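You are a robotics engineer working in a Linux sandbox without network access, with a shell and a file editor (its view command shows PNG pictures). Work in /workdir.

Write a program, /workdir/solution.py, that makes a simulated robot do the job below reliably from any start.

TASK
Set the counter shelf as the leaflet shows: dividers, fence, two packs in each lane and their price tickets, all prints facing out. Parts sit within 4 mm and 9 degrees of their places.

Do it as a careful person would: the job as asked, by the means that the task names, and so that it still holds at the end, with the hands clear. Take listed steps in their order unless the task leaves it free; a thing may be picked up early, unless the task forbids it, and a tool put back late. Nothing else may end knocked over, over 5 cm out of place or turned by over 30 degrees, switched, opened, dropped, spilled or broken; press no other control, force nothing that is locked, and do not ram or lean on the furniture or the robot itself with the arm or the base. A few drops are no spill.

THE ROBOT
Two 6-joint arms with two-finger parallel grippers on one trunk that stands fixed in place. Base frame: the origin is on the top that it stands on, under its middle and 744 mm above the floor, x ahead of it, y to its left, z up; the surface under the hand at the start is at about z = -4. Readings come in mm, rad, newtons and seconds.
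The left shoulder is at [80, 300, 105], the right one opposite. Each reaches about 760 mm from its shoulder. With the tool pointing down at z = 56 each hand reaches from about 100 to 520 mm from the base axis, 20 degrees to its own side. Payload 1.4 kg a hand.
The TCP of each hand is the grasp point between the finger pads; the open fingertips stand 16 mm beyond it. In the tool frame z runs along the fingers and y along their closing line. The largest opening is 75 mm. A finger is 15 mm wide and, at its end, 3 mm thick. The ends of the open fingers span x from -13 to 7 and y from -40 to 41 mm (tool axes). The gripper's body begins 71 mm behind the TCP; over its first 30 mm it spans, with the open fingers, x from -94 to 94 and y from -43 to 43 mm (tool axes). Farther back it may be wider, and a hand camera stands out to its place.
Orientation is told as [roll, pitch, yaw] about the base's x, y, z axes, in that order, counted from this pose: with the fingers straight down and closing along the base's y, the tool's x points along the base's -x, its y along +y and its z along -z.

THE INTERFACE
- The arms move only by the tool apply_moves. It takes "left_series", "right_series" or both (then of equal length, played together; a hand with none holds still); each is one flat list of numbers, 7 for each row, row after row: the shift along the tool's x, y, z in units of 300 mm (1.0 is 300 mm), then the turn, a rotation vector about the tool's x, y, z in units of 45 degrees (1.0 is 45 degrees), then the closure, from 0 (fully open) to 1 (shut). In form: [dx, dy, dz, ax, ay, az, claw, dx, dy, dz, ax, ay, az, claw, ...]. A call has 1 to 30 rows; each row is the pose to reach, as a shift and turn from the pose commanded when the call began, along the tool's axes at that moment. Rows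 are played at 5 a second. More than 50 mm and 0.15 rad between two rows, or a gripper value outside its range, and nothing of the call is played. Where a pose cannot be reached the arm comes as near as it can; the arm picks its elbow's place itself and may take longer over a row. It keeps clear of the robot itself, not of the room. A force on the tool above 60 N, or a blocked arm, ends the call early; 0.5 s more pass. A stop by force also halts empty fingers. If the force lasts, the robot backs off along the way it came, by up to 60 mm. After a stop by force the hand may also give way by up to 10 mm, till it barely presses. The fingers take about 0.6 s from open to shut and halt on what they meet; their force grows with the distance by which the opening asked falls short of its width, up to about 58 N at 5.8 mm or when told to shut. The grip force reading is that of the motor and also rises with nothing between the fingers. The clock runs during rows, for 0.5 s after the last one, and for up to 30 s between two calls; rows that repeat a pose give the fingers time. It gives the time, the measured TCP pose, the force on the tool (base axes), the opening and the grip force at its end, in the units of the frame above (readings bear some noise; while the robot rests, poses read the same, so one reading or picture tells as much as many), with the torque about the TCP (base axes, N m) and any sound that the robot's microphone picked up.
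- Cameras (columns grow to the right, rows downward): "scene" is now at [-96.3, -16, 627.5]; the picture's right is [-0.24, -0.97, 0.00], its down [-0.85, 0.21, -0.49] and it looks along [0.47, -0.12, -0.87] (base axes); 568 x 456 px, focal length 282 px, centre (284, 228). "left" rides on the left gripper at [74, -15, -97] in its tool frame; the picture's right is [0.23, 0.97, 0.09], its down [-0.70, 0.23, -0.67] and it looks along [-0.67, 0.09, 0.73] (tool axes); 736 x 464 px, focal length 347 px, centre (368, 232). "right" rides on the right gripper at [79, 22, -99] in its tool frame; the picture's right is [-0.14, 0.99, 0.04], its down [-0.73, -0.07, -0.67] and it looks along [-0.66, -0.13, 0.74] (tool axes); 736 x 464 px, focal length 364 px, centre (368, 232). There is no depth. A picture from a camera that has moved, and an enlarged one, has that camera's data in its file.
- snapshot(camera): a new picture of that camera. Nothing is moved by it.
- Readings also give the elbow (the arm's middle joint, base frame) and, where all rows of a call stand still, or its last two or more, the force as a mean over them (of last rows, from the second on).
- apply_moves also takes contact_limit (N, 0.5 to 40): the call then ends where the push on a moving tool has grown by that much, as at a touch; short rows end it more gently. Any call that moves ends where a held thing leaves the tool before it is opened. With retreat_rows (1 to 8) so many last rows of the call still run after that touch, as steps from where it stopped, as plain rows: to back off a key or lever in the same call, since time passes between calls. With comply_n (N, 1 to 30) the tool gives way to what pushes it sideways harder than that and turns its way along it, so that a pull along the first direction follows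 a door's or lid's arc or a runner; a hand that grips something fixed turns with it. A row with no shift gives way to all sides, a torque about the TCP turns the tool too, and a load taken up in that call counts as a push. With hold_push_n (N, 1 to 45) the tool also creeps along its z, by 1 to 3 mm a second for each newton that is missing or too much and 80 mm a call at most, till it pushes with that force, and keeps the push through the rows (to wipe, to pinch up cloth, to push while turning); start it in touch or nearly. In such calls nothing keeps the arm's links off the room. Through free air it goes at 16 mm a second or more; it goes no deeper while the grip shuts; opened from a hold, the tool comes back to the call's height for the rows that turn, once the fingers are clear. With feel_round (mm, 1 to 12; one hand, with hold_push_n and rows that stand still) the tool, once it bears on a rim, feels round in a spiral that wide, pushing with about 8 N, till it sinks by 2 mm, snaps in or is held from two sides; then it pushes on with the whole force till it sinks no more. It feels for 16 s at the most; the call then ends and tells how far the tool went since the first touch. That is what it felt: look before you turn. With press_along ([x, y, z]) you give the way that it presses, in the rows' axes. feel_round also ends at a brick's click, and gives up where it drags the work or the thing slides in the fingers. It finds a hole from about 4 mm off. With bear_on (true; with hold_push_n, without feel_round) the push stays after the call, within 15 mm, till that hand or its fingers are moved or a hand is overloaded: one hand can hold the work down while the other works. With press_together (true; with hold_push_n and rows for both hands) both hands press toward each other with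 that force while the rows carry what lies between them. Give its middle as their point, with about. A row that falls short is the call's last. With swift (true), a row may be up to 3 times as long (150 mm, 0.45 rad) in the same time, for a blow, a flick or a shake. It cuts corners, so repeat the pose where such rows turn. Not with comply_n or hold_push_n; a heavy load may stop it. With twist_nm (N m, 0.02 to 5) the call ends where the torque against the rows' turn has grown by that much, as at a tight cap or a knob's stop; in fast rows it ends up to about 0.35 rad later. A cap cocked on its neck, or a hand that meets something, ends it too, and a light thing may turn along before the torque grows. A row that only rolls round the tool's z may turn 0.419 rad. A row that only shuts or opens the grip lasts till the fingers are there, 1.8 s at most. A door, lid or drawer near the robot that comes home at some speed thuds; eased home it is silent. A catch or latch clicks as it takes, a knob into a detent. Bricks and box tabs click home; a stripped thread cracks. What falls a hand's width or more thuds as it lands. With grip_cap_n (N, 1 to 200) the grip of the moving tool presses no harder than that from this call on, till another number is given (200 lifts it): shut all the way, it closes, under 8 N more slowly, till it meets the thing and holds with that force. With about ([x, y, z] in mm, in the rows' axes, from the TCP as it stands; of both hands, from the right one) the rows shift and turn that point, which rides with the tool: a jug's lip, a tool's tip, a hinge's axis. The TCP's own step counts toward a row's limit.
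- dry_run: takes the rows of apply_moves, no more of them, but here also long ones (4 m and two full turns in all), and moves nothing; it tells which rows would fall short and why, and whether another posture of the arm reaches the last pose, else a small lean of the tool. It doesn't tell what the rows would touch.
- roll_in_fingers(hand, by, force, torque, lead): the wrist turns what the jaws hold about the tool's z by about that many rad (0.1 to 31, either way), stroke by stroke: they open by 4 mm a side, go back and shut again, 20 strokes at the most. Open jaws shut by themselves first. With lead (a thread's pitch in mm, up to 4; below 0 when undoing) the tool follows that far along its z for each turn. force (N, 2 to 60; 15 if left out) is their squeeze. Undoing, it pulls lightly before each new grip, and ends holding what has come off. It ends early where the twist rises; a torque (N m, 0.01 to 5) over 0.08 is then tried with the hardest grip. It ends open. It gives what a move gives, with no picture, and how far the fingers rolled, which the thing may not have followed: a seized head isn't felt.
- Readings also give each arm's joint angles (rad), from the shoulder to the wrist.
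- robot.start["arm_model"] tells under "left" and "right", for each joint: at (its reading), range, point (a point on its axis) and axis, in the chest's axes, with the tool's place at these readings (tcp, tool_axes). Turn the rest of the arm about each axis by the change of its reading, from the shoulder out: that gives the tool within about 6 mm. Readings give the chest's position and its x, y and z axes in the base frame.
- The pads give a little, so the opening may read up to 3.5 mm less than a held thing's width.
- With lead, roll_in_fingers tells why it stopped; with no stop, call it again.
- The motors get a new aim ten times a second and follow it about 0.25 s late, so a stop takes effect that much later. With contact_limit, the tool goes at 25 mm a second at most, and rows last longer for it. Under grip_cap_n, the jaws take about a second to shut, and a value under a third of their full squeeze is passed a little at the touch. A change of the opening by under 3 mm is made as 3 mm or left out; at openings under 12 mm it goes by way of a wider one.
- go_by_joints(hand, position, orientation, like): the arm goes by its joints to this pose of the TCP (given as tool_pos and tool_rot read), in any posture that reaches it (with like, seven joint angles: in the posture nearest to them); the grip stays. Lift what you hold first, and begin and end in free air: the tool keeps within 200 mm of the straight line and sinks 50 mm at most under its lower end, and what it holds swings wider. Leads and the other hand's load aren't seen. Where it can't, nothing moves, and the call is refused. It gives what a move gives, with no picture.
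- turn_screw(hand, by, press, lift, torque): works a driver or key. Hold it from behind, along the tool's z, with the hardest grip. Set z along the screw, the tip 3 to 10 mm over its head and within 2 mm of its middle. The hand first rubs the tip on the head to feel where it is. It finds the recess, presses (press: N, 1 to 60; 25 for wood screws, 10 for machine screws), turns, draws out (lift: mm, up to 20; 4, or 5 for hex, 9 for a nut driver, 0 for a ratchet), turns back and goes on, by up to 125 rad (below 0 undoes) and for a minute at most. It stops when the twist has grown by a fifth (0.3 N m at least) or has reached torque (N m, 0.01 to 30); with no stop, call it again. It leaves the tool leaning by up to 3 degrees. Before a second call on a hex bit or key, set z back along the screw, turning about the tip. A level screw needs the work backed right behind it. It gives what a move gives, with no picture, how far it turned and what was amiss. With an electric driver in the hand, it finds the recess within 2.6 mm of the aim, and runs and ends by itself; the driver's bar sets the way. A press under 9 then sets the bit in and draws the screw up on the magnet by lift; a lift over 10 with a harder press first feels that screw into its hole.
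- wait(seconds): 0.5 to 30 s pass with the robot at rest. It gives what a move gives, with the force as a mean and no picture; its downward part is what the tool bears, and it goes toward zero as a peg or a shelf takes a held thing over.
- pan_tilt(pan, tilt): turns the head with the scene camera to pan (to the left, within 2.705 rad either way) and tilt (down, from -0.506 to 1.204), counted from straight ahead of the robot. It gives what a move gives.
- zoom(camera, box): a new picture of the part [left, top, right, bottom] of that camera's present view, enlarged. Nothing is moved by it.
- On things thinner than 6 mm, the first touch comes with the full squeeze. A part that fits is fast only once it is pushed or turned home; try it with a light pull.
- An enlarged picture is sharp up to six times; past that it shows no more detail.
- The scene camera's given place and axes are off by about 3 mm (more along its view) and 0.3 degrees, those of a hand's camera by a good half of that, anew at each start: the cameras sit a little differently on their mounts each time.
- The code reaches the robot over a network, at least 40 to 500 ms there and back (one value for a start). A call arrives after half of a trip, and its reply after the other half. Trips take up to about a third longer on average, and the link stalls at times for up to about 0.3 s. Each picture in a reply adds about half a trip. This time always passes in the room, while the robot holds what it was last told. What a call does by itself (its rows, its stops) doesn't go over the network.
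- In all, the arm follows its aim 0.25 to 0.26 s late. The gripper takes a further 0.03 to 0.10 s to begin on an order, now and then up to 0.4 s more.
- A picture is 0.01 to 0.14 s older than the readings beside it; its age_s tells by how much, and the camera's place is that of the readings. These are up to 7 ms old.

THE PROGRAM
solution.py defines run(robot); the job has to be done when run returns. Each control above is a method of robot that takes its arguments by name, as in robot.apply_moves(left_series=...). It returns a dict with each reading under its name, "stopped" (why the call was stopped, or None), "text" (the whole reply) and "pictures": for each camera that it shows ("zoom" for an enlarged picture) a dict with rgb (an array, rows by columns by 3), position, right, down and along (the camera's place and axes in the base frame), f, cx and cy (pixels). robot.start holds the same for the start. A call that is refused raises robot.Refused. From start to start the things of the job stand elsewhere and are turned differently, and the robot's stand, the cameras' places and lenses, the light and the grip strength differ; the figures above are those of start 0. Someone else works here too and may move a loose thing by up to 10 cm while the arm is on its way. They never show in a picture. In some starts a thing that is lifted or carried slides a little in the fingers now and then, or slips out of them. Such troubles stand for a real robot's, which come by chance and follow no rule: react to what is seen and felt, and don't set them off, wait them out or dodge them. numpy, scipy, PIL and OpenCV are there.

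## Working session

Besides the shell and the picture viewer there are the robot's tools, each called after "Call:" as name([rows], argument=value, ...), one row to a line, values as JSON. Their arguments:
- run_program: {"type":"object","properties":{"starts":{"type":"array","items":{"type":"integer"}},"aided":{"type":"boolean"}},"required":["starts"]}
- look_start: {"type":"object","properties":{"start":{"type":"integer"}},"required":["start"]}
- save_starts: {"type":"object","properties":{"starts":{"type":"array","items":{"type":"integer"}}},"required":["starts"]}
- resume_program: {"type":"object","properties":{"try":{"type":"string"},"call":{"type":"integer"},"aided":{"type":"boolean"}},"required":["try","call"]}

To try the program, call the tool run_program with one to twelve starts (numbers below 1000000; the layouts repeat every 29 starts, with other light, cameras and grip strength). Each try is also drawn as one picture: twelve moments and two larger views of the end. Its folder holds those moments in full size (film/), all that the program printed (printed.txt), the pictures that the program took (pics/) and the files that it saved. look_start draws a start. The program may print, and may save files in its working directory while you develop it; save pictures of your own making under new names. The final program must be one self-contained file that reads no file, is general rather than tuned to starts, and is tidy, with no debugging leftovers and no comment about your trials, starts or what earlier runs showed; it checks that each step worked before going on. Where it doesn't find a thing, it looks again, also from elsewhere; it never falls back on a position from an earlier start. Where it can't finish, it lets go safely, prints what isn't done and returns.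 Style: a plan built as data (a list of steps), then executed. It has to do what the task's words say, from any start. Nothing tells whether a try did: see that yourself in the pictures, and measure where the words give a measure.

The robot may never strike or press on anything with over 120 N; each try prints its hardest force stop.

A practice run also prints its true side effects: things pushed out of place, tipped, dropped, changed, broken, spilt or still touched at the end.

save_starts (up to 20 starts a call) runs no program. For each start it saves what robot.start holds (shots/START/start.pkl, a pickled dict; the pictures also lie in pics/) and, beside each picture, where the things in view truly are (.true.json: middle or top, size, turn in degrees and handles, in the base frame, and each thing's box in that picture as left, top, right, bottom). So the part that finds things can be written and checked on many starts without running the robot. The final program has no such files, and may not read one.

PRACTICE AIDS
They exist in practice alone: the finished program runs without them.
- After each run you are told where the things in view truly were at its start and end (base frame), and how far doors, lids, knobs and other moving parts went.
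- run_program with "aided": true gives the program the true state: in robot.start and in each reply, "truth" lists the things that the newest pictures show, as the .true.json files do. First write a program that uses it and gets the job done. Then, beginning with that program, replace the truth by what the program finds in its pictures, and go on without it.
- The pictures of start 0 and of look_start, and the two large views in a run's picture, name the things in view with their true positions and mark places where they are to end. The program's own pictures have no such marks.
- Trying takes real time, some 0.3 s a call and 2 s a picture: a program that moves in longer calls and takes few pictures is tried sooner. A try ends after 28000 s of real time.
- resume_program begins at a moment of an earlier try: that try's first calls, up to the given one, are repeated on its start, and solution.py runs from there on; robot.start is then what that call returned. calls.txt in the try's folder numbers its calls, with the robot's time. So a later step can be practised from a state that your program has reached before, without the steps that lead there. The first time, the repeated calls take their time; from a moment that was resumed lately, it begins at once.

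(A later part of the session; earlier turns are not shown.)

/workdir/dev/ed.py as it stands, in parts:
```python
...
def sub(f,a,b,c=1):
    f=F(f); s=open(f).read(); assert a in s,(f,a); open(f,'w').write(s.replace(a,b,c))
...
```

```bash
cd /workdir && ls && wc -l src/*.py && cat dev/mkd.sh && cat src/74_scout.py
```

```text
dev
exp
pics
runs
shots
solution.py
src
start0
v
    12 src/00_head.py
   149 src/10_kin.py
   117 src/20_shapes.py
   149 src/22_things.py
    58 src/24_body.py
   266 src/30_vision.py
   212 src/40_survey.py
   121 src/42_fallen.py
   189 src/45_world.py
   153 src/50_arm.py
   315 src/60_plan.py
   171 src/70_rig.py
   292 src/74_scout.py
   238 src/75_work.py
   146 src/80_job.py
  2588 total
#!/bin/bash
cd /workdir; cat src/*.py exp/dbg.py > solution.py; echo "D.limit=${1:-99}" >> solution.py; python -c "import solution"


# ---------------------------------------------------------------------------
# Going about and looking round
# ---------------------------------------------------------------------------

ENOUGH_SIGHTINGS, SURE = 5, 0.7
# The share of a part's edges that must show for it to be taken as seen, and for no wider search to be needed.
SUPPORT = {"pack": (0.6, 0.7), "ticket": (0.55, 0.65), "fence": (0.45, 0.6), "divider": (0.3, 0.5)}


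class Scout:
    """Moves the arms through free air, and keeps what is known of the table up to date."""

    def __init__(self, robot):
        self.rig, self.world = Rig(robot), World()
        self.random = np.random.default_rng(0)
        self.unseen = np.ones(GRID[::10, ::10].shape[:2])
        self.given_up = []  # the parts that the last survey didn't find

    def go(self, arm, goal, margin=24.0):
        """Take one arm to a posture; the other one is parked first."""
        for other in self.rig.arms:
            if other is not arm and goal is not PARKED and way_length([other.q, PARKED]) > 40:
                self.go(other, PARKED)
        route = Room(self.world, arm).route(arm.q, goal, arm.opening, arm.load(), margin)
        if route is None:
            raise Setback(f"the {arm.hand} arm finds no free way")
        self.rig.travel(arm, route)

    def arrive(self, arm, goal):
        """Go to a posture among the things. If the shelf looks amiss from there, make way for the scene camera."""
        self.go(arm, goal)
        self.watch_shelf()
        shelf, blockers = self.world.shelf, bodies(self.world.parts) + arm.load().placed(arm.tool()).grown(2.5)
        fit = Fit([self.look(arm)], shelf.shape, shelf.at, shelf.scale, freedom((1, 1, 1)), blockers=blockers).refine()
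        if fit.seen > 100 and fit.support < 0.5:
            self.park()
            self.watch_shelf()
            self.go(arm, goal)

    def park(self):
        for arm in self.rig.arms:
            self.go(arm, PARKED)

    def line(self, arm, goal, pivot, step):
        """Postures on the straight way of the tool to a pose. Out of reach, it leans about the pivot (tool frame)."""
        start, postures = arm.tool(), []
        distance, angle = gap(start, goal)
        for share in np.linspace(0, 1, 2 + int(max(distance, 150 * angle) / step))[1:]:
            tool = between(start @ pose(pivot), goal @ pose(pivot), share)
            postures.append(arm.reach_leaning(tool @ pose(-pivot), tool[:3, 3], 0.4, 0.03))
        if any(q is None for q in postures):
            raise Setback(f"the {arm.hand} arm can't reach")
        return postures

    def survey(self):
        """Find whatever is missing: with the scene camera, and then with the hands' cameras."""
        world = self.world
        self.park()
        for aside in (PARKED, STRETCHED):
            if aside is PARKED or world.missing:
                for arm in self.rig.arms:
                    self.rig.travel(arm, [arm.q, aside])
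                view = world.balance(self.rig.sharp_overview())
                world.take_in_fixtures(view, self.rig.overview())
                if world.lanes:
                    self.take_in(view, 0.1)
        for arm in self.rig.arms:
            self.rig.travel(arm, [arm.q, PARKED])
        if not world.lanes:
            raise Setback("the shelf or its leaflet is not to be seen")
        for _ in range(6):
            if world.missing:
                self.search()
        self.given_up = world.missing

    def take_in(self, view, left):
        self.world.take_in_parts(view)
        points = level(TABLE + 40, 10)
        self.unseen[view.sees(points.reshape(-1, 3), bodies(self.world.known)).reshape(self.unseen.shape)] *= left

    def search(self):
        """Look with a hand's camera where a missing part is likeliest to be."""
        world, points = self.world, level(TABLE + 40, 10)
        weights = self.unseen * np.exp(-(np.linalg.norm(points - world.shelf.at[:3, 3], axis=-1) / 330) ** 2)
        if any(part.kind != "pack" for part in world.missing):
            weights *= 1 + 30 * world.racks[::10, ::10]
        weights[shadow(bodies((world.shelf, world.leaflet)) + world.walls, TABLE)[::10, ::10]] = 0
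        weights[points[..., 0] < -60] = 0
        points, weights = points[weights > 0.02 * weights.max()], weights[weights > 0.02 * weights.max()]
        blockers = bodies(world.known)

        def merit(view):
            return weights @ (view.sees(points, blockers, 30) & (np.linalg.norm(points - view.eye, axis=1) < 420))

        self.take_in(self.look(self.go_to_lookout(merit)), 0.05)

    def hunt(self, part):
        """Look for a lost part round where it was last, from more and more sides, till two finds agree."""
        world, spot, finds = self.world, np.array([*part.last[:2, 3], TABLE + 20]), []
        part.last, part.front, part.top = None, 0.0, 0.0
        self.park()
        views = [world.balance(self.rig.close_view(Boxes(spot, np.eye(3), (BOUNCE, BOUNCE, 20))))]
        for _ in range(5):
            points = part.body(finds).grown(8).corners()[0] if finds else self.random.normal(spot, (80, 80, 0), (60, 3))
            views.append(self.look_anew(points, views))
            merit, at = find_anyhow(views, part, world.known, spot, finds)
            if merit > (0.55 if part.shape.faint else 0.42) and finds and gap(finds[0], at)[0] < 6:
                world.take_in_fallen(part, at)
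                break
            finds = [at] if merit > 0.3 else []
        for other in world.loose:
            if gap(other.at, pose(spot))[0] < BOUNCE:
                self.refit(other, views, 1.5)
        for view in views:
            world.note_facing(view, [part])

    def look_anew(self, points, views):
        """A hand's view of these points, from a side from which the earlier views haven't shown them."""
        blockers = bodies(self.world.known)
        earlier = [(unit(view.eye - points), view.sees(points, blockers)) for view in views]

        def merit(view):
            sights = view.eye - points
            news = np.prod([np.where(seen, np.linalg.norm(unit(sights) - sight, axis=1).clip(max=0.8), 1)
                            for sight, seen in earlier], axis=0)
            return np.mean(view.sees(points, blockers, 40) * news / np.linalg.norm(sights, axis=1))

        return self.look(self.go_to_lookout(merit))

    def view_from(self, arm, q):
        """What the hand's camera would have in view in this posture."""
        return View(self.rig.pictures[arm.hand], arm.camera(q), POLE + fingers_body(arm.opening).placed(arm.tool(q)))

    def lookouts(self, arm, merit):
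        """Postures with the hand well above everything, the best first, each with its merit."""
        postures = self.random.uniform((-2, -0.6, 0.9, 0.7, -0.5, -1.9), (2, 0.7, 1.9, 1.45, 0.5, 1.9), (1200, 6))
        out = [(merit(q), q) for q, tool in zip(postures, map(arm.tool, postures))
               if 180 < tool[2, 3] < 280 and tool[2, 2] < -0.6]
        room, margin = Room(self.world, arm), 35 if arm.sightings else 59
        return ((value, q) for value, q in sorted(out, key=lambda each: -each[0])
                if np.all(room.gaps([q], arm.opening, arm.load()) >= (30, margin, margin - 3, 40, 10)))

    def go_to_lookout(self, merit):
        """Take the arm that can have the best view to where it has it. Returns that arm."""
        def best_of(arm):
            return *next(self.lookouts(arm, lambda q: merit(self.view_from(arm, q))), (-1, READY)), arm

        _, q, arm = max(map(best_of, self.rig.arms), key=lambda each: each[0])
        self.calibrate(arm)
        self.go(arm, q)
        return arm

    def calibrate(self, arm):
        """Let an arm learn where it truly is, by looking at the known things from varied postures."""
        points = self.world.scenery(self.world.known).rows[::12, :3]

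        def merit(q):
            view = self.view_from(arm, q)
            return np.sum(view.shows(points, 50) / np.linalg.norm(points - view.eye, axis=1).clip(330) ** 2)

        for _ in range(3 * ENOUGH_SIGHTINGS):
            sightings = arm.sightings
            if sightings >= ENOUGH_SIGHTINGS:
                return
            good = [q for _, q in itertools.islice(self.lookouts(arm, merit), 1 + 10 * sightings)] or [READY]
            self.go(arm, max(good, key=arm.doubt), 30 if sightings else 50)
            self.watch_shelf()
            self.look(arm)
            if arm.sightings == sightings < 3:
                arm.forget()
        raise Setback(f"the {arm.hand} arm can't tell where it is")

    def look(self, arm):
        """The hand's view, set right by the known things in it."""
        view, world = self.rig.hand_view(arm), self.world
        things = [thing for thing in world.known if arm.sightings < ENOUGH_SIGHTINGS or thing is not world.leaflet]
        arm.locate(view, world.scenery(things), 1.5)
        return world.balance(view)

    def look_at_shelf(self, arm):
        """The hand's view, set right by the shelf above all."""
        view, world = self.look(arm), self.world
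        slotted = [part for part in world.seated if part.kind != "pack"]
        if arm.locate(view, world.scenery([world.shelf, *slotted]), 0.3) is False:
            raise Setback("the hand's camera doesn't find the shelf")
        return view

    def watch_shelf(self):
        """Follow the shelf with the scene camera, whose view is returned."""
        world, shelf, before = self.world, self.world.shelf, self.world.shelf.at
        blockers = bodies(world.parts) + joined(arm.load().placed(arm.tool()) for arm in self.rig.arms)

        def fit_from(at, spread):
            return Fit([view], shelf.shape, at, shelf.scale, spread * freedom((1, 1, 0), (0, 0, 0.005)),
                       blockers=blockers.grown(1.5)).search(500, 2)

        view = self.rig.close_view(shelf.body().grown(10))
        fit = fit_from(before, 2)
        if fit.seen > 150 and fit.support < 0.65:
            view = world.balance(self.rig.close_view(shelf.body().grown(90)))
            guesses = [before @ pose((x, 0, 0)) for x in (0, -LANE_PITCH, LANE_PITCH)]
            fit = max((fit_from(at, 4) for at in guesses + header_guesses(view, shelf, shelf.scale)),
                      key=lambda each: (each.support - 0.3) * each.seen)
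            if fit.support < 0.5:
                raise Setback("the scene camera doesn't find the shelf")
        if fit.seen > 150:
            world.move_shelf(fit.at)
        distance, angle = gap(before, shelf.at)
        if distance + 140 * angle > 5:
            raise Setback("the shelf has been moved")
        return view

    def watch_loose_parts(self):
        """Note as missing the coloured parts that the scene camera no longer sees where they stood."""
        view = self.world.balance(self.rig.overview())
        for part in self.world.loose:
            blockers = bodies(self.world.known, [part])
            if (part.kind == "pack" and view.sees(part.body().corners()[0, 1::2], blockers).all()
                    and paint(view, part, part.at, blockers, 6)[0] < 0.5):
                self.world.put(part, None)

    def scene_view_of(self, part, at):
        return self.world.balance(self.rig.close_view(part.body(at).grown(70)))

    def refit(self, part, views, spread, guesses=()):
        """Correct a resting part's pose by these views. Returns whether they show it there; None if they can't."""
        blockers, guesses, (least, ample) = bodies(self.world.known, [part]), guesses or [part.at], SUPPORT[part.kind]
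        rise = 0.3 + spread / 2 * (part.seat is None)
        standing = freedom((spread, spread, rise), (0.005, 0.005, spread / 2 / part.half[0]))

        def fit_from(at, width):
            loose = tumbling(part, at, 0.7 * spread) if np.linalg.norm(lean_of(at)) > 0.06 else standing
            found = Fit(views, part.shape, at, part.scale, loose * (width, width, 1, 1, 1, width), blockers=blockers)
            found.search(800 * width, 3).support -= 0.04 * (width - 1)
            return found

        fits = [fit_from(at, 1) for at in guesses]
        if max(fit.support for fit in fits) < ample:
            fits += [fit_from(at, 3) for guess in guesses for at in part.ways_to_rest(guess)]
        fit = max(fits, key=lambda each: each.merit)
        if fit.verdict is None:
            return None
        shaded = part.shape.faint and part.seat is not None  # white takes on the colour of the packs beside it
        if fit.support < least or not (shaded or any(paint(view, part, fit.at, blockers, 6)[0] > 0.5 for view in views)):
            return False
        self.world.put(part, fit.at)
        return True

    def look_closer(self, part, spread, guesses=()):
        """Look from elsewhere at a part that the last views didn't show. If it isn't there, it counts as lost."""
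        views = [self.inspect(part), self.scene_view_of(part, part.at)]
        if self.refit(part, views, spread, guesses) is False:
            self.world.put(part, None)
            raise Setback(f"the {part} didn't stay where it was put")
        return views

    def inspect(self, part):
        """A hand's view from where one of the part's faces is seen best."""
        corners = apply(part.at, SIGNS[1::2] * part.half * (1, 1, 0.3 if part.top > SURE else -0.6))
        blockers = bodies(self.world.known, [part])

        def merit(view):
            eye = apply(inverse(part.at), view.eye)
            return view.sees(corners, blockers, 40).mean() ** 3 * abs(eye[1]) / (eye @ eye)

        return self.look(self.go_to_lookout(merit))

    def check_facing(self, part):
        """Make sure which side of a part is its front, and which its top."""
        for _ in range(4):
            unsure = [each for each in self.world.loose if each.kind in PRINTED_BANDS and min(each.front, each.top) < SURE]
            if part in unsure:
                view = self.inspect(part)
                self.world.note_facing(view, [each for each in unsure if self.refit(each, [view], 1.5)])

    def review(self):
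        """Measure anew where the parts in the shelf are, from above and with the scene camera."""
        world, shelf = self.world, self.world.shelf
        points, blockers = apply(shelf.at, shelf.shape.rows[::12, :3] * shelf.scale), bodies(world.known).grown(-1)

        def merit(view):
            return view.sees(points, blockers, 20).mean() ** 2 / np.linalg.norm(view.eye - shelf.at[:3, 3])

        views = [self.look_at_shelf(self.go_to_lookout(merit))]
        self.park()
        views.append(world.balance(self.watch_shelf()))
        for part in world.seated:
            spread = 2.0 if part.kind == "pack" else 0.5
            if self.refit(part, views, spread) is False:
                self.look_closer(part, spread)
```

```bash
cd /workdir && cat src/75_work.py src/80_job.py
```

```text
# ---------------------------------------------------------------------------
# Taking and placing
# ---------------------------------------------------------------------------

# The red and the orange packs are light cartons that dent easily. Below 8 N the fingers close unevenly.
GRIP_FORCE = {"red pack": 8.2, "orange pack": 8.2, "pack": 12, "divider": 35, "fence": 45, "ticket": 30}
# From this height on a part is so far in its slot that it slides home when it is let go.
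SLIDES_HOME = {"divider": 6.0, "fence": 6.5, "ticket": 3.5}
# Where to aim, along and across a part, at each try to set it down.
AIMS = np.array([(0, 0, 0), (0, 0, 0), (0, 1.2, 0), (0, -1.2, 0), (1.8, 0, 0), (-1.8, 0, 0)])


class Worker(Scout):
    """Carries out moves."""

    def __init__(self, robot):
        super().__init__(robot)
        self.move = None
        self.way_out = None  # the shift that frees the hand, while it is among things

    @property
    def is_holding(self):
        return any(arm.part for arm in self.rig.arms)

    def postures(self, site):
        postures = site.postures(self.move.arm, self.move.grip, margin=0.02, lean=0.1)
        if postures is None:
            raise Setback(f"the {self.move.arm.hand} arm can't reach")
        return postures

    def open_to(self, opening):
        part = self.move.part
        self.rig.open_to(self.move.arm, opening, GRIP_FORCE.get(str(part), GRIP_FORCE[part.kind]))

    def open_at(self, site):
        """Open the fingers as far as the room at this site allows."""
        arm, width = self.move.arm, self.move.grip.width
        space = Room(self.world, arm, [self.move.part]).gaps(self.postures(site)[:2], width + LEAST_PLAY)[:, 1].min()
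        self.open_to(width + np.clip(space + LEAST_PLAY / 2, LEAST_PLAY, MOST_PLAY))

    def fingers_hold(self):
        arm, width = self.move.arm, self.move.grip.width
        return arm.grip_force > 1.5 and max(1.5, width - 6) < arm.opening < width + 3

    def find_again(self, spread):
        """Check that the part to be taken is where the move has it."""
        arm, part, planned = self.move.arm, self.move.part, self.move.part.at
        view = self.look(arm)
        if (not self.refit(part, [view], spread)
                and self.refit(part, [view, self.scene_view_of(part, planned)], spread) is False):
            self.world.lose(part)
            raise Setback(f"the {part} is not where it was")
        self.world.note_facing(view, [part])
        if gap(planned, part.at)[1] > 1:
            raise Setback(f"the {part} faces the other way")

    def take(self, move):
        """Go to a part, close in on it by the hand's camera, grip it and lift it clear."""
        arm, part, grip = move.arm, move.part, move.grip
        self.move = move
        self.arrive(arm, self.postures(move.source)[1])
        self.open_at(move.source)
        self.find_again(3.5)
        self.way_out, aim = move.source.way_out(grip), grip.tool @ move.source.slant
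        for shift, across in ((move.source.way_out(grip, 6), 2), (0 * UP, 1.3)):
            for _ in range(3):
                self.rig.settle(arm, self.line(arm, shifted(part.at @ aim, shift), FINGERTIP, 4))
                self.find_again(1.5)
                off = np.abs((inverse(arm.tool()) @ shifted(part.at @ aim, shift))[:3, 3]) / (3, across, 2.5)
                if off.max() < 1:
                    break
            if off.max() > 3:
                raise Setback(f"the fingers don't get round the {part}")
        self.close_on_part()
        tool = arm.tool()
        self.rig.settle(arm, self.line(arm, shifted(tool, move.source.entry), self.foot, 3))
        self.rig.follow(arm, self.line(arm, shifted(tool, move.source.hover), self.foot, 8))
        self.way_out = None

    def close_on_part(self):
        """The fingers bring the part into their middle plane, and leave it as it lies in that plane."""
        arm, part, planned = self.move.arm, self.move.part, inverse(self.move.grip.tool)
        seen = inverse(arm.tool()) @ part.at
        if part.kind == "pack":
            self.open_to(self.move.grip.width + 3)  # from close by, the fingers meet the carton softly
        self.open_to(0)
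        self.world.put(part, None)
        if not self.fingers_hold():
            self.open_at(self.move.source)
            raise Setback(f"the fingers missed the {part}")
        swing = vector_of(seen[:3, :3] @ planned[:3, :3].T)[1]
        self.rig.load(arm, part, pose(seen[:3, 3] * (1, 0, 1), rot_y(swing) @ planned[:3, :3]))

    @property
    def foot(self):
        """The middle of the held part's underside, in the tool's frame."""
        return apply(self.move.arm.held(), -UP * self.move.part.half[2])

    def views_at(self, site):
        """The hand's view and the scene camera's view of a site."""
        if site.seat is None:
            return [self.look(self.move.arm), self.scene_view_of(self.move.part, site.at)]
        scene = self.world.balance(self.watch_shelf())
        return [self.look_at_shelf(self.move.arm), scene]

    def check_hold(self, views=None):
        """Measure where the held part is."""
        arm = self.move.arm
        verdicts = arm.watch_part(*(views or self.views_at(self.move.target)), bodies(self.world.known))
        if not self.fingers_hold() or (False in verdicts and True not in verdicts):
            raise Setback(f"the {arm.part} is not seen in the fingers")

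    def show_part(self):
        """Hold the part up to the scene camera, and measure there how it sits in the fingers."""
        arm, part, scene = self.move.arm, self.move.part, View(self.rig.pictures["scene"], blockers=POLE)
        outline = apply(arm.held(), part.shape.lines(part.scale)[::4, :3])

        def merit(q):
            tool = arm.tool(q)
            body = arm_body(arm.hand, q) + gripper_body(arm.opening, arm.mount[:3, 3]).placed(tool)
            squareness = abs(unit(scene.eye - tool[:3, 3]) @ tool[:3, 1])
            return scene.sees(apply(tool, outline), body, 20).mean() * min(squareness, 0.6)

        self.go(arm, next(self.lookouts(arm, merit), (0, READY))[1])
        self.check_hold([self.look(arm), self.scene_view_of(part, arm.tool() @ arm.held())])

    def goal(self, shift):
        """The pose of the tool that has the held part so far from its target."""
        site = self.move.target
        at = site.at if site.seat is None else self.world.shelf.at @ site.seat
        return shifted(at @ inverse(self.move.arm.held()), shift)

    def misses(self, shift):
        """How far each corner of the held part's foot is off this goal: along, across and up."""
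        arm = self.move.arm
        corners = apply(arm.held(), SIGNS[::2] * arm.part.half)
        return (apply(arm.tool(), corners) - apply(self.goal(shift), corners)) @ self.move.target.at[:3, :3]

    def glide_to(self, shift):
        """Bring the held part so far from its target. Returns how far above that the hand stays."""
        return self.rig.glide(self.move.arm, self.line(self.move.arm, self.goal(shift), self.foot, 2.5))[2]

    def line_up(self, aside):
        arm, site = self.move.arm, self.move.target
        for _ in range(4):
            self.rig.settle(arm, self.line(arm, self.goal(site.entry + aside), self.foot, 4))
            self.check_hold()
            if np.all(np.abs(self.misses(site.entry + aside)) < ((1.3, 1.0, 4) if site.slotted else (2, 2, 5))):
                break
        self.way_out = site.entry

    def lower(self, aside, *depths):
        """Lower the held part till it bears, to each of these depths below its target in turn."""
        start = self.move.target.entry[2]
        for height in (*np.linspace(start, -depths[0], 2 + int(start / 11))[1:-1], *np.negative(depths)):
            lag = self.glide_to(height * UP + aside)
            if lag > 6 or (self.move.target.slotted and height + lag < 1.5):
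                break
        return height + lag

    def push_into_slot(self, aside):
        self.lower(aside, 1, 4)
        self.check_hold()
        return self.misses(0 * UP)[:, 2].max() < SLIDES_HOME[self.move.part.kind]

    def stand_on_table(self, aside):
        height = self.lower(aside, 1, 5, 9, 13)
        self.glide_to(height * UP + aside)
        return height < 10

    def stand_in_lane(self, aside):
        if self.lower(aside, -2) > 7:
            return False
        shift = aside + 2 * UP
        for _ in range(2):
            self.check_hold()
            for _ in range(5):
                off = self.move.target.at[:3, :3] @ self.misses(1.2 * UP).mean(axis=0)
                if np.linalg.norm(off[:2]) < 1 and off[2] < 2:
                    break
                shift = shift - 0.4 * off.clip(-2, 2)
                self.glide_to(shift)
        return np.all(np.abs(self.misses(0 * UP).mean(axis=0)) < (2, 2, 4.5))

    def leave(self, move):
        """Carry the held part to the move's target, set it down there, let go and see that it stays."""
        site, self.move = move.target, move
        set_down = self.push_into_slot if site.slotted else self.stand_on_table if site.seat is None else self.stand_in_lane
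        self.arrive(move.arm, self.postures(site)[3])
        self.check_hold()
        for aside in AIMS @ site.at[:3, :3].T:
            self.line_up(aside)
            if set_down(aside):
                return self.let_go()
        raise Setback(f"the {move.part} doesn't go into its place")

    def let_go(self):
        world, arm, part, site = self.world, self.move.arm, self.move.part, self.move.target
        tool, spread = arm.tool(), 0.7 if site.slotted else 1.5
        meant, left = self.goal(0 * UP) @ arm.held(), tool @ arm.held()
        self.open_at(site)
        self.rig.unload(arm)
        world.put(part, meant)
        guesses = [meant] + site.slotted * part.ways_to_rest(left)[:1]
        self.way_out = None
        self.rig.glide(arm, self.line(arm, shifted(tool, site.way_out(self.move.grip)), FINGERTIP, 3))
        views = self.views_at(site)
        if not any(self.refit(part, some, spread, guesses) for some in (views, views[:1])):
            views = self.look_closer(part, spread, guesses)
        world.note_facing(views[0], [part])

    def lay_down(self):
        """Lower the held part till it bears on whatever is below, let go and withdraw."""
        arm = self.move.arm
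        tool, part = arm.tool(), arm.part
        for depth in np.arange(10, tool[2, 3] - TABLE, 10):
            if self.rig.glide(arm, self.line(arm, shifted(tool, -UP * depth), FINGERTIP, 3))[2] > 6:
                break
        part.last = arm.tool() @ arm.held()
        self.open_to(self.move.grip.width + LEAST_PLAY)
        self.rig.unload(arm)
        self.rig.glide(arm, self.line(arm, shifted(arm.tool(), UP * 45), FINGERTIP, 3))

    def back_off(self):
        """After a setback, see whether the part is still held, and draw the hand out from among the things."""
        if self.move is None:
            return
        arm, way, self.way_out = self.move.arm, self.way_out, None
        self.move.part.failed_grips.append(self.move.grip)
        if arm.part and not self.fingers_hold():
            print(f"The {arm.part} has slipped out of the fingers.")
            arm.part.last = arm.tool() @ arm.held()
            self.rig.unload(arm)
        with suppress(Setback):
            if way is not None:
                self.rig.glide(arm, self.line(arm, shifted(arm.tool(), way), FINGERTIP, 3))


# ---------------------------------------------------------------------------
# The plan
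# ---------------------------------------------------------------------------

# How far off its place a part may seem: distance and angle, with room for the cameras' errors.
TOLERANCE = (3.0, math.radians(6))
MOST_TURNS = 5


@dataclass(eq=False)
class Step:
    """One part to be put at (x, y) of the shelf, turned by yaw."""
    stage: str
    kind: str
    colour: str
    x: float
    y: float
    yaw: float = 0.0
    turns: int = 0  # how often it has been worked at

    def __str__(self):
        return f"{self.colour or ''} {self.kind}".strip()

    def seat(self, part):
        """The part's pose in the shelf's frame."""
        return pose(np.array([self.x, self.y, SEAT_LEVEL]) * part.scale + UP * part.half[2], rot_z(self.yaw))

    def met_by(self, part, tolerance=TOLERANCE):
        return str(part) == str(self) and part.seat is not None and any(
            np.all(np.less(gap(part.seat @ turn, self.seat(part)), tolerance)) for turn in part.likenesses)

    def claims(self, part):
        """Whether the part is roughly at this step's place."""
        return self.met_by(part, (12.0, math.radians(30)))

    def is_done(self, world):
        return any(map(self.met_by, world.parts))


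def build_plan(lanes):
    """The leaflet's steps. In each row the low packs go first, so that the fingers find room beside the others."""
    lane_x = {colour: (lane - 1.5) * LANE_PITCH for lane, colour in enumerate(lanes)}
    plan = [Step("dividers", "divider", None, x, DIVIDER_Y, math.pi / 2) for x in (-LANE_PITCH, 0, LANE_PITCH)]
    plan += [Step("fence", "fence", None, 0, FENCE_Y)]
    for stage, y in (("back row", BACK_ROW_Y), ("front row", FRONT_ROW_Y)):
        plan += [Step(stage, "pack", colour, lane_x[colour], y) for colour in sorted(lanes, key=PACK_HEIGHT.get)]
    return plan + [Step("tickets", "ticket", colour, lane_x[colour], TICKET_Y) for colour in lanes]


def advance(worker, step, plan):
    """Make one move toward the step's end."""
    world, arms = worker.world, worker.rig.arms
    worker.watch_shelf()
    if worker.is_holding:
        worker.show_part()
        move = choose_move(world, arms, [worker.move.part], step.seat(worker.move.part), worker.move)
        if move is None:
            raise Setback(f"no way is found to set the {step} down")
        return worker.leave(move)
    worker.watch_loose_parts()
    for part in world.missing:
        if part.last is not None:
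            worker.hunt(part)
    parts = [part for part in world.parts
             if str(part) == str(step) and not any(other.claims(part) for other in plan if other is not step)]
    if all(part.at is None for part in parts) or world.missing != worker.given_up:
        worker.survey()
    parts = [part for part in parts if part.at is not None]
    if not parts:
        raise Setback(f"no {step} is to be seen")
    for part in parts:
        worker.check_facing(part)
    move = choose_next_move(world, arms, parts, step.seat(parts[0]))
    if move is None:
        raise Setback(f"no way is found to bring the {step} to its place")
    if move.arm.sightings < ENOUGH_SIGHTINGS:
        return worker.calibrate(move.arm)
    worker.take(move)
    worker.watch_shelf()
    return worker.leave(move)


def put_aside(worker):
    """Stand the held part on a free spot of the table."""
    move = choose_way_aside(worker.world, worker.move.part, worker.move.present_hold(worker.world))
    if move is None:
        raise Setback(f"no spot is found for the {worker.move.part}")
    worker.leave(move)


def persist(worker, is_done, action, *arguments):
    """Repeat an action till its end is reached, or it has met too many setbacks."""
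    setbacks = 0
    for _ in range(12):
        if is_done() or setbacks >= 5:
            break
        try:
            action(*arguments)
        except Setback as setback:
            print(f"Setback: {setback}.")
            setbacks += 1
            worker.back_off()
    return is_done()


def work_at(worker, step, plan):
    """Give a step one turn. Returns whether the hands are free afterwards."""
    step.turns += 1
    persist(worker, lambda: step.is_done(worker.world), advance, worker, step, plan)
    return any(persist(worker, lambda: not worker.is_holding, action, worker) for action in (put_aside, Worker.lay_down))


def carry_out(worker, steps, plan):
    """Do these steps and check them; what is amiss gets another turn. Returns whether the hands are free."""
    for _ in range(3):
        due = [step for step in steps if step.turns < MOST_TURNS and not step.is_done(worker.world)]
        if not due:
            break
        if not all(work_at(worker, step, plan) for step in due):
            return False
        with suppress(Setback):
            worker.review()
    return True


def run(robot):
    worker = Worker(robot)
    world = worker.world
    for arm in worker.rig.arms:
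        with suppress(Setback):
            worker.rig.wake(arm)
    if not persist(worker, lambda: world.lanes, worker.survey):
        print("Not done: the shelf and its leaflet were not found, so nothing was moved.")
        return
    plan = build_plan(world.lanes)
    begun = []
    for _, stage in itertools.groupby(plan, key=lambda step: step.stage):
        begun += stage
        if not carry_out(worker, begun, plan):
            break
    with suppress(Setback):
        worker.park()
    undone = [f"{step} ({step.stage})" for step in plan if not step.is_done(world)]
    print(f"Not done: {', '.join(undone)}." if undone else "The shelf is set as the leaflet shows.")
```

```bash
cd /workdir && cat exp/dbg.py; cat dev/sum.py; cat dev/ed.py
```

```text
# ---- debug layer (not in the final file)
import pickle, traceback, time
np.set_printoptions(precision=1, suppress=True, linewidth=220)
class D: w=None; t=0; n=0; truth=[]; fit=None; calls=0; last=None; limit=99; real=0; most=2200; steps=0
def _wrap(cls,name,after):
    f=getattr(cls,name)
    def g(self,*a,**k):
        try: r=f(self,*a,**k)
        except Setback: after(self,'FAIL',*a,**k); raise
        after(self,r,*a,**k); return r
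    setattr(cls,name,g)
def _p6(T): return np.r_[T[:3,3],np.degrees(vector_of(T[:3,:3]))]
def _say(*a):
    with open('log.txt','a') as f: _print(f'{D.t:6.0f} c{D.calls}',*a,file=f)
_print=print
def print(*a,**k): _say('PRINT',*a)
_KIND={'shelf divider':'divider','front fence':'fence','tape pack':'red pack','crayon box':'yellow pack','chalk box':'blue pack','glue stick pack':'orange pack'}
class _Spy:
    def __init__(s,r): s._r=r; s.start=r.start; s.Refused=r.Refused
    def __getattr__(s,n):
        f=getattr(s._r,n)
        def g(*a,**k):
            D.calls+=1; D.real+=n!='dry_run'
            if D.real==D.most: raise _Stop
            r=f(*a,**k)
            with open('replies.pkl','ab') as o: pickle.dump((D.calls,n,k,{a:b for a,b in r.items() if a not in('pictures','truth')},{c:{a:b for a,b in p.items() if a!='rgb'} for c,p in r.get('pictures',{}).items()}),o)
            if r.get('truth'):
                D.truth=r['truth']
                with open('truth.txt','a') as o: _print(D.calls,__import__('json').dumps(r['truth']),file=o)
            if r.get('stopped'): _say('STOPPED',r['stopped'])
            for line in r.get('text','').splitlines():
                if any(w in line.lower() for w in ('sound','thud','click','heard')): _say('SOUND',line[:200])
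            return r
        return g
def _judge(robot):
    seen=[]
    w=D.w.world; rig=D.w.rig
    if not w.lanes: return
    for part in ([(85,120),(-70,-55),(20,50)],[(85,120),(-190,-60),(20,50)],[(-160,160),(-80,80),(0,130)]):
        rig.close_view(boxes(part).placed(w.shelf.at,w.shelf.scale)); t=D.truth
        for x in (t['things'] if isinstance(t,dict) else t):
            if not any(x['name']==y['name'] and np.allclose(x.get('centre',0),y.get('centre',0),atol=2) for y in seen): seen.append(x)
    sh=[x for x in seen if x['name']=='counter shelf']
    if not sh: return
    sh=sh[0]; k=sh['size'][0]/285.6; S=pose((*sh['centre'][:2],sh['foot_top_z'][0]),rot_z(math.radians(sh['yaw']))); out=[]; good=0
    for st in build_plan(w.lanes):
        name=(st.colour+' ' if st.colour else '')+st.kind; best=None
        for x in seen:
            if _KIND.get(x['name'],x['name'].replace(' price',''))==name:
                d=apply(inverse(S),x['centre'])-np.array([st.x*k,st.y*k,15*k+x['size'][2]/2]); a=(x['yaw']-sh['yaw']+180)%360-180
                if st.kind in('divider','fence'): a=(a+90)%180-90
                if best is None or np.linalg.norm(d)<np.linalg.norm(best[0]): best=(d,a,x['tilt'])
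        ok=best is not None and np.linalg.norm(best[0])<3.6 and abs(best[1])<8 and best[2]<8; good+=ok
        _say('JUDGE',name,best,ok)
        if not ok and len(out)<2: out.append(f'{name} {best and (best[0].round(1).tolist(),*best[1:])}')
    _print('judge',good,out[:5])
def _shot(fit,tag):
    D.n+=1
    for k,v in enumerate(fit.views):
        im=v.rgb.copy(); P,W,B,_=fit.edges(v)
        if len(P):
            _,o,c=v.edge_offsets(P,W,B,2); g=c*np.exp(-(o/1.2)**2)>.4
            for u,ok in zip(v.pixels(P),g): cv2.circle(im,tuple(map(int,u*16)),12,(0,255,0) if ok else (255,0,255),-1,cv2.LINE_AA,4)
        cv2.imwrite(f'f{D.n:03d}{tag}{k}.jpg',im[:,:,::-1],[1,80])
    return f'#{D.n} s{fit.support:.2f}/{fit.seen}'
def _set(s,r,*a,**k): D.fit=s
_wrap(Fit,'refine',_set); _wrap(Fit,'search',_set)
def _read(s,r,*a): D.t=r['time']; D.last=r
_wrap(Rig,'read',_read)
def _init(s,r,*a): D.w=s
_wrap(Worker,'__init__',_init)
def _err(part,at):
    """estimate minus truth, in the shelf's axes"""
    t=D.truth; t=t['things'] if isinstance(t,dict) else t; w=D.w.world
    for x in t:
        if x['name']=='counter shelf' and 'centre' in x: D.sh=x
    c=[x for x in t if 'centre' in x and _KIND.get(x['name'],x['name'].replace(' price',''))==str(part)]
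    if not c or at is None or not hasattr(D,'sh'): return ''
    k=D.sh['size'][0]/285.6; S=pose((*D.sh['centre'][:2],D.sh['centre'][2]-64*k),rot_z(math.radians(D.sh['yaw'])))
    mine=(inverse(w.shelf.at)@at)[:3,3]*k/w.shelf.scale
    d,x=min(((mine-apply(inverse(S),x['centre']),x) for x in c),key=lambda e:np.linalg.norm(e[0]))
    return f"ERR {d} t{x['tilt']}"
_ch=lambda:D.fit.change[:6]*[1,1,1,57,57,57]
_wrap(Arm,'locate',lambda s,r,v,sc,noise:_say('  locate' if noise>1 else '  shelf',s.hand[0],r,_shot(D.fit,'loc') if not r or s.sightings<6 or noise<1 else f's{D.fit.support:.2f}/{D.fit.seen}',_ch()))
_wrap(Arm,'watch_part',lambda s,r,*a:_say('  part',r,s.errors[SLIDE]*[1,1,1,57,57,57]))
_wrap(Scout,'watch_shelf',lambda s,r,*a:(r=='FAIL' or D.fit.support<.65 or np.abs(D.fit.change[:2]).max()>.6) and _say('  watch',_shot(D.fit,'w'),D.fit.change[[0,1,5]]*[1,1,57]))
_wrap(Scout,'refit',lambda s,r,p,*a,**k:_say('  refit',p,r,_shot(D.fit,'re'),_ch(),f'front {p.front:.1f}'+f' top {p.top:.1f}'*int(p.top<99),p.seat is not None and _p6(p.seat),_err(p,p.at)))
def _hold(s,r,*a,**k):
    m=s.move; T=m.arm.tool()@m.arm.held()
    _say('  hold',m.part.kind,_p6(m.arm.held()@m.grip.tool),'foot',_p6(inverse(m.target.at@pose(-UP*m.part.half[2]))@T@pose(-UP*m.part.half[2])),_err(m.part,T),'F',D.last[m.arm.hand+'_force'])
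_wrap(Worker,'check_hold',_hold)
_wrap(Rig,'glide',lambda s,r,arm,P:_say('  glide',len(P),'off',(arm.tool(arm.q)-arm.tool(P[-1]))[:3,3],'trim',s.trim[arm]))
_wrap(Rig,'open_to',lambda s,r,arm,o,*a:_say('  open',round(o,1),arm.opening,D.last[arm.hand+'_grasp_force']))
_wrap(Scout,'survey',lambda s,r,*a:_say('survey missing',[str(p) for p in s.world.missing]))
_wrap(Scout,'search',lambda s,r,*a:_say('search missing',[str(p) for p in s.world.missing]))
_wrap(Scout,'hunt',lambda s,r,p:_say('HUNT',p,p.at is not None and (p.at[:3,3].round(),p.at[2,:3].round(2).tolist()),f'top {p.top:.1f} front {p.front:.1f}',_err(p,p.at)))
_any=find_anyhow
def find_anyhow(views,p,*a):
    m,at=_any(views,p,*a); _say('  anyhow',p,len(views),round(m,2),at is not None and at[:3,3].round(),_err(p,at)); return m,at
_choose=choose_next_move
def choose_next_move(world,arms,parts,*a,**k):
    m=_choose(world,arms,parts,*a,**k); D.n+=1
    pickle.dump(_plain((world,arms,parts,a)),open(f'state{D.n:03d}.pkl','wb')) if m is None else 0
    _say('MOVE',parts[0],m and (m.arm.hand,'shelf' if m.target.seat is not None else 'relay' if m.target.at[2,2]>.9 else 'roll',round(float(m.cost),1),m.source and m.source.at[:2,3].round().tolist(),m.target.at[:2,3].round().tolist(),'z',m.grip.tool[:3,2].round(2).tolist(),'y',m.grip.tool[:3,1].round().tolist()))
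    return m
def _plain(o):
    if isinstance(o,(World,Arm,Thing,Boxes,Shape,Grip,Move,Site)): return {'__c':type(o).__name__,'__id':id(o),**{k:_plain(v) for k,v in vars(o).items() if k!='is_allowed'}}
    if isinstance(o,(list,tuple)): return [_plain(v) for v in o]
    return o
_carry=work_at
class _Stop(BaseException): pass
def work_at(worker,step,*a):
    if step.is_done(worker.world): return True
    if D.steps>=D.limit: raise _Stop
    D.steps+=1; r=_carry(worker,step,*a); _say('STEP',step.kind,step.colour,step.is_done(worker.world)); return r
_run=run
def run(robot):
    spy=_Spy(robot); pickle.dump(robot.start,open('start.pkl','wb'))
    try: _run(spy)
    except _Stop: pass
    except Exception: traceback.print_exc(file=__import__('sys').stdout,limit=-3); _say(traceback.format_exc())
    for a in D.w.rig.arms: _say(a.hand,a.errors[:20]*np.repeat([1000,1,1000,1,1000],[8,3,3,3,3]))
    _print('cpu',round(time.process_time()),'calls',D.calls)
    if D.truth:
        _judge(robot); robot.pan_tilt(pan=2.6,tilt=-.5)
import sys,glob,re,json,numpy as np
for d in sorted(glob.glob('/workdir/runs/'+sys.argv[1]),key=lambda d:(d.split('_')[-2],int(d.split('start')[-1]))):
    L=open(d+'/log.txt').read().splitlines(); o=[]
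    J=[np.array([float(v) for v in re.search(r'array\(\[(.*?)\]',l).group(1).split(',')]) for l in L if 'JUDGE' in l and 'array' in l]
    print(d.split('/')[-1],'steps',sum('STEP' in l and 'True' in l for l in L),'relays',sum("'relay'" in l for l in L),'worst',round(max(map(np.linalg.norm,J),default=0),1))
    last=None
    for l in L:
        if re.search('PRINT|STOPPED|SOUND|STEP.*False|Error|EVENT',l):
            t=re.sub(r'^ *\d+ ','',l).replace('PRINT ','').replace('Setback: ','')[:130]; m=t.split(' ',1)[-1]
            if m==last: o[-1]+=' +'
            else: o.append(t)
            last=m
    if o: print('   '+' | '.join(o[:int(sys.argv[2]) if len(sys.argv)>2 else 14]))
import glob
def F(f): return glob.glob(f'/workdir/src/{f}*')[0] if f[0].isdigit() else '/workdir/'+f
def sub(f,a,b,c=1):
    f=F(f); s=open(f).read(); assert a in s,(f,a); open(f,'w').write(s.replace(a,b,c))
def span(f,a,b,new):
    """replace from a up to (not including) b; b=None: to the end"""
    f=F(f); s=open(f).read(); i=s.index(a); j=len(s) if b is None else s.index(b,i+1); open(f,'w').write(s[:i]+new+s[j:])
```

```bash
cd /workdir && python - <<'E'
import sys; sys.path.insert(0,'dev')
from ed import *
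sub('74','"fence": (0.45, 0.6)','"fence": (0.45, 0.75)')
E
dev/mkd.sh && cp -r src dev/old/src_044 && awk 'length>120{print FILENAME":"FNR": "length}' src/*.py
```

```text
src/40_survey.py:115: 121
src/42_fallen.py:40: 121
src/60_plan.py:68: 125
src/60_plan.py:69: 130
src/60_plan.py:148: 122
src/60_plan.py:198: 121
src/60_plan.py:228: 121
src/60_plan.py:251: 123
src/60_plan.py:282: 125
src/60_plan.py:291: 121
src/60_plan.py:294: 121
src/60_plan.py:315: 127
src/74_scout.py:246: 121
src/74_scout.py:273: 123
src/75_work.py:190: 124
src/80_job.py:112: 121
```

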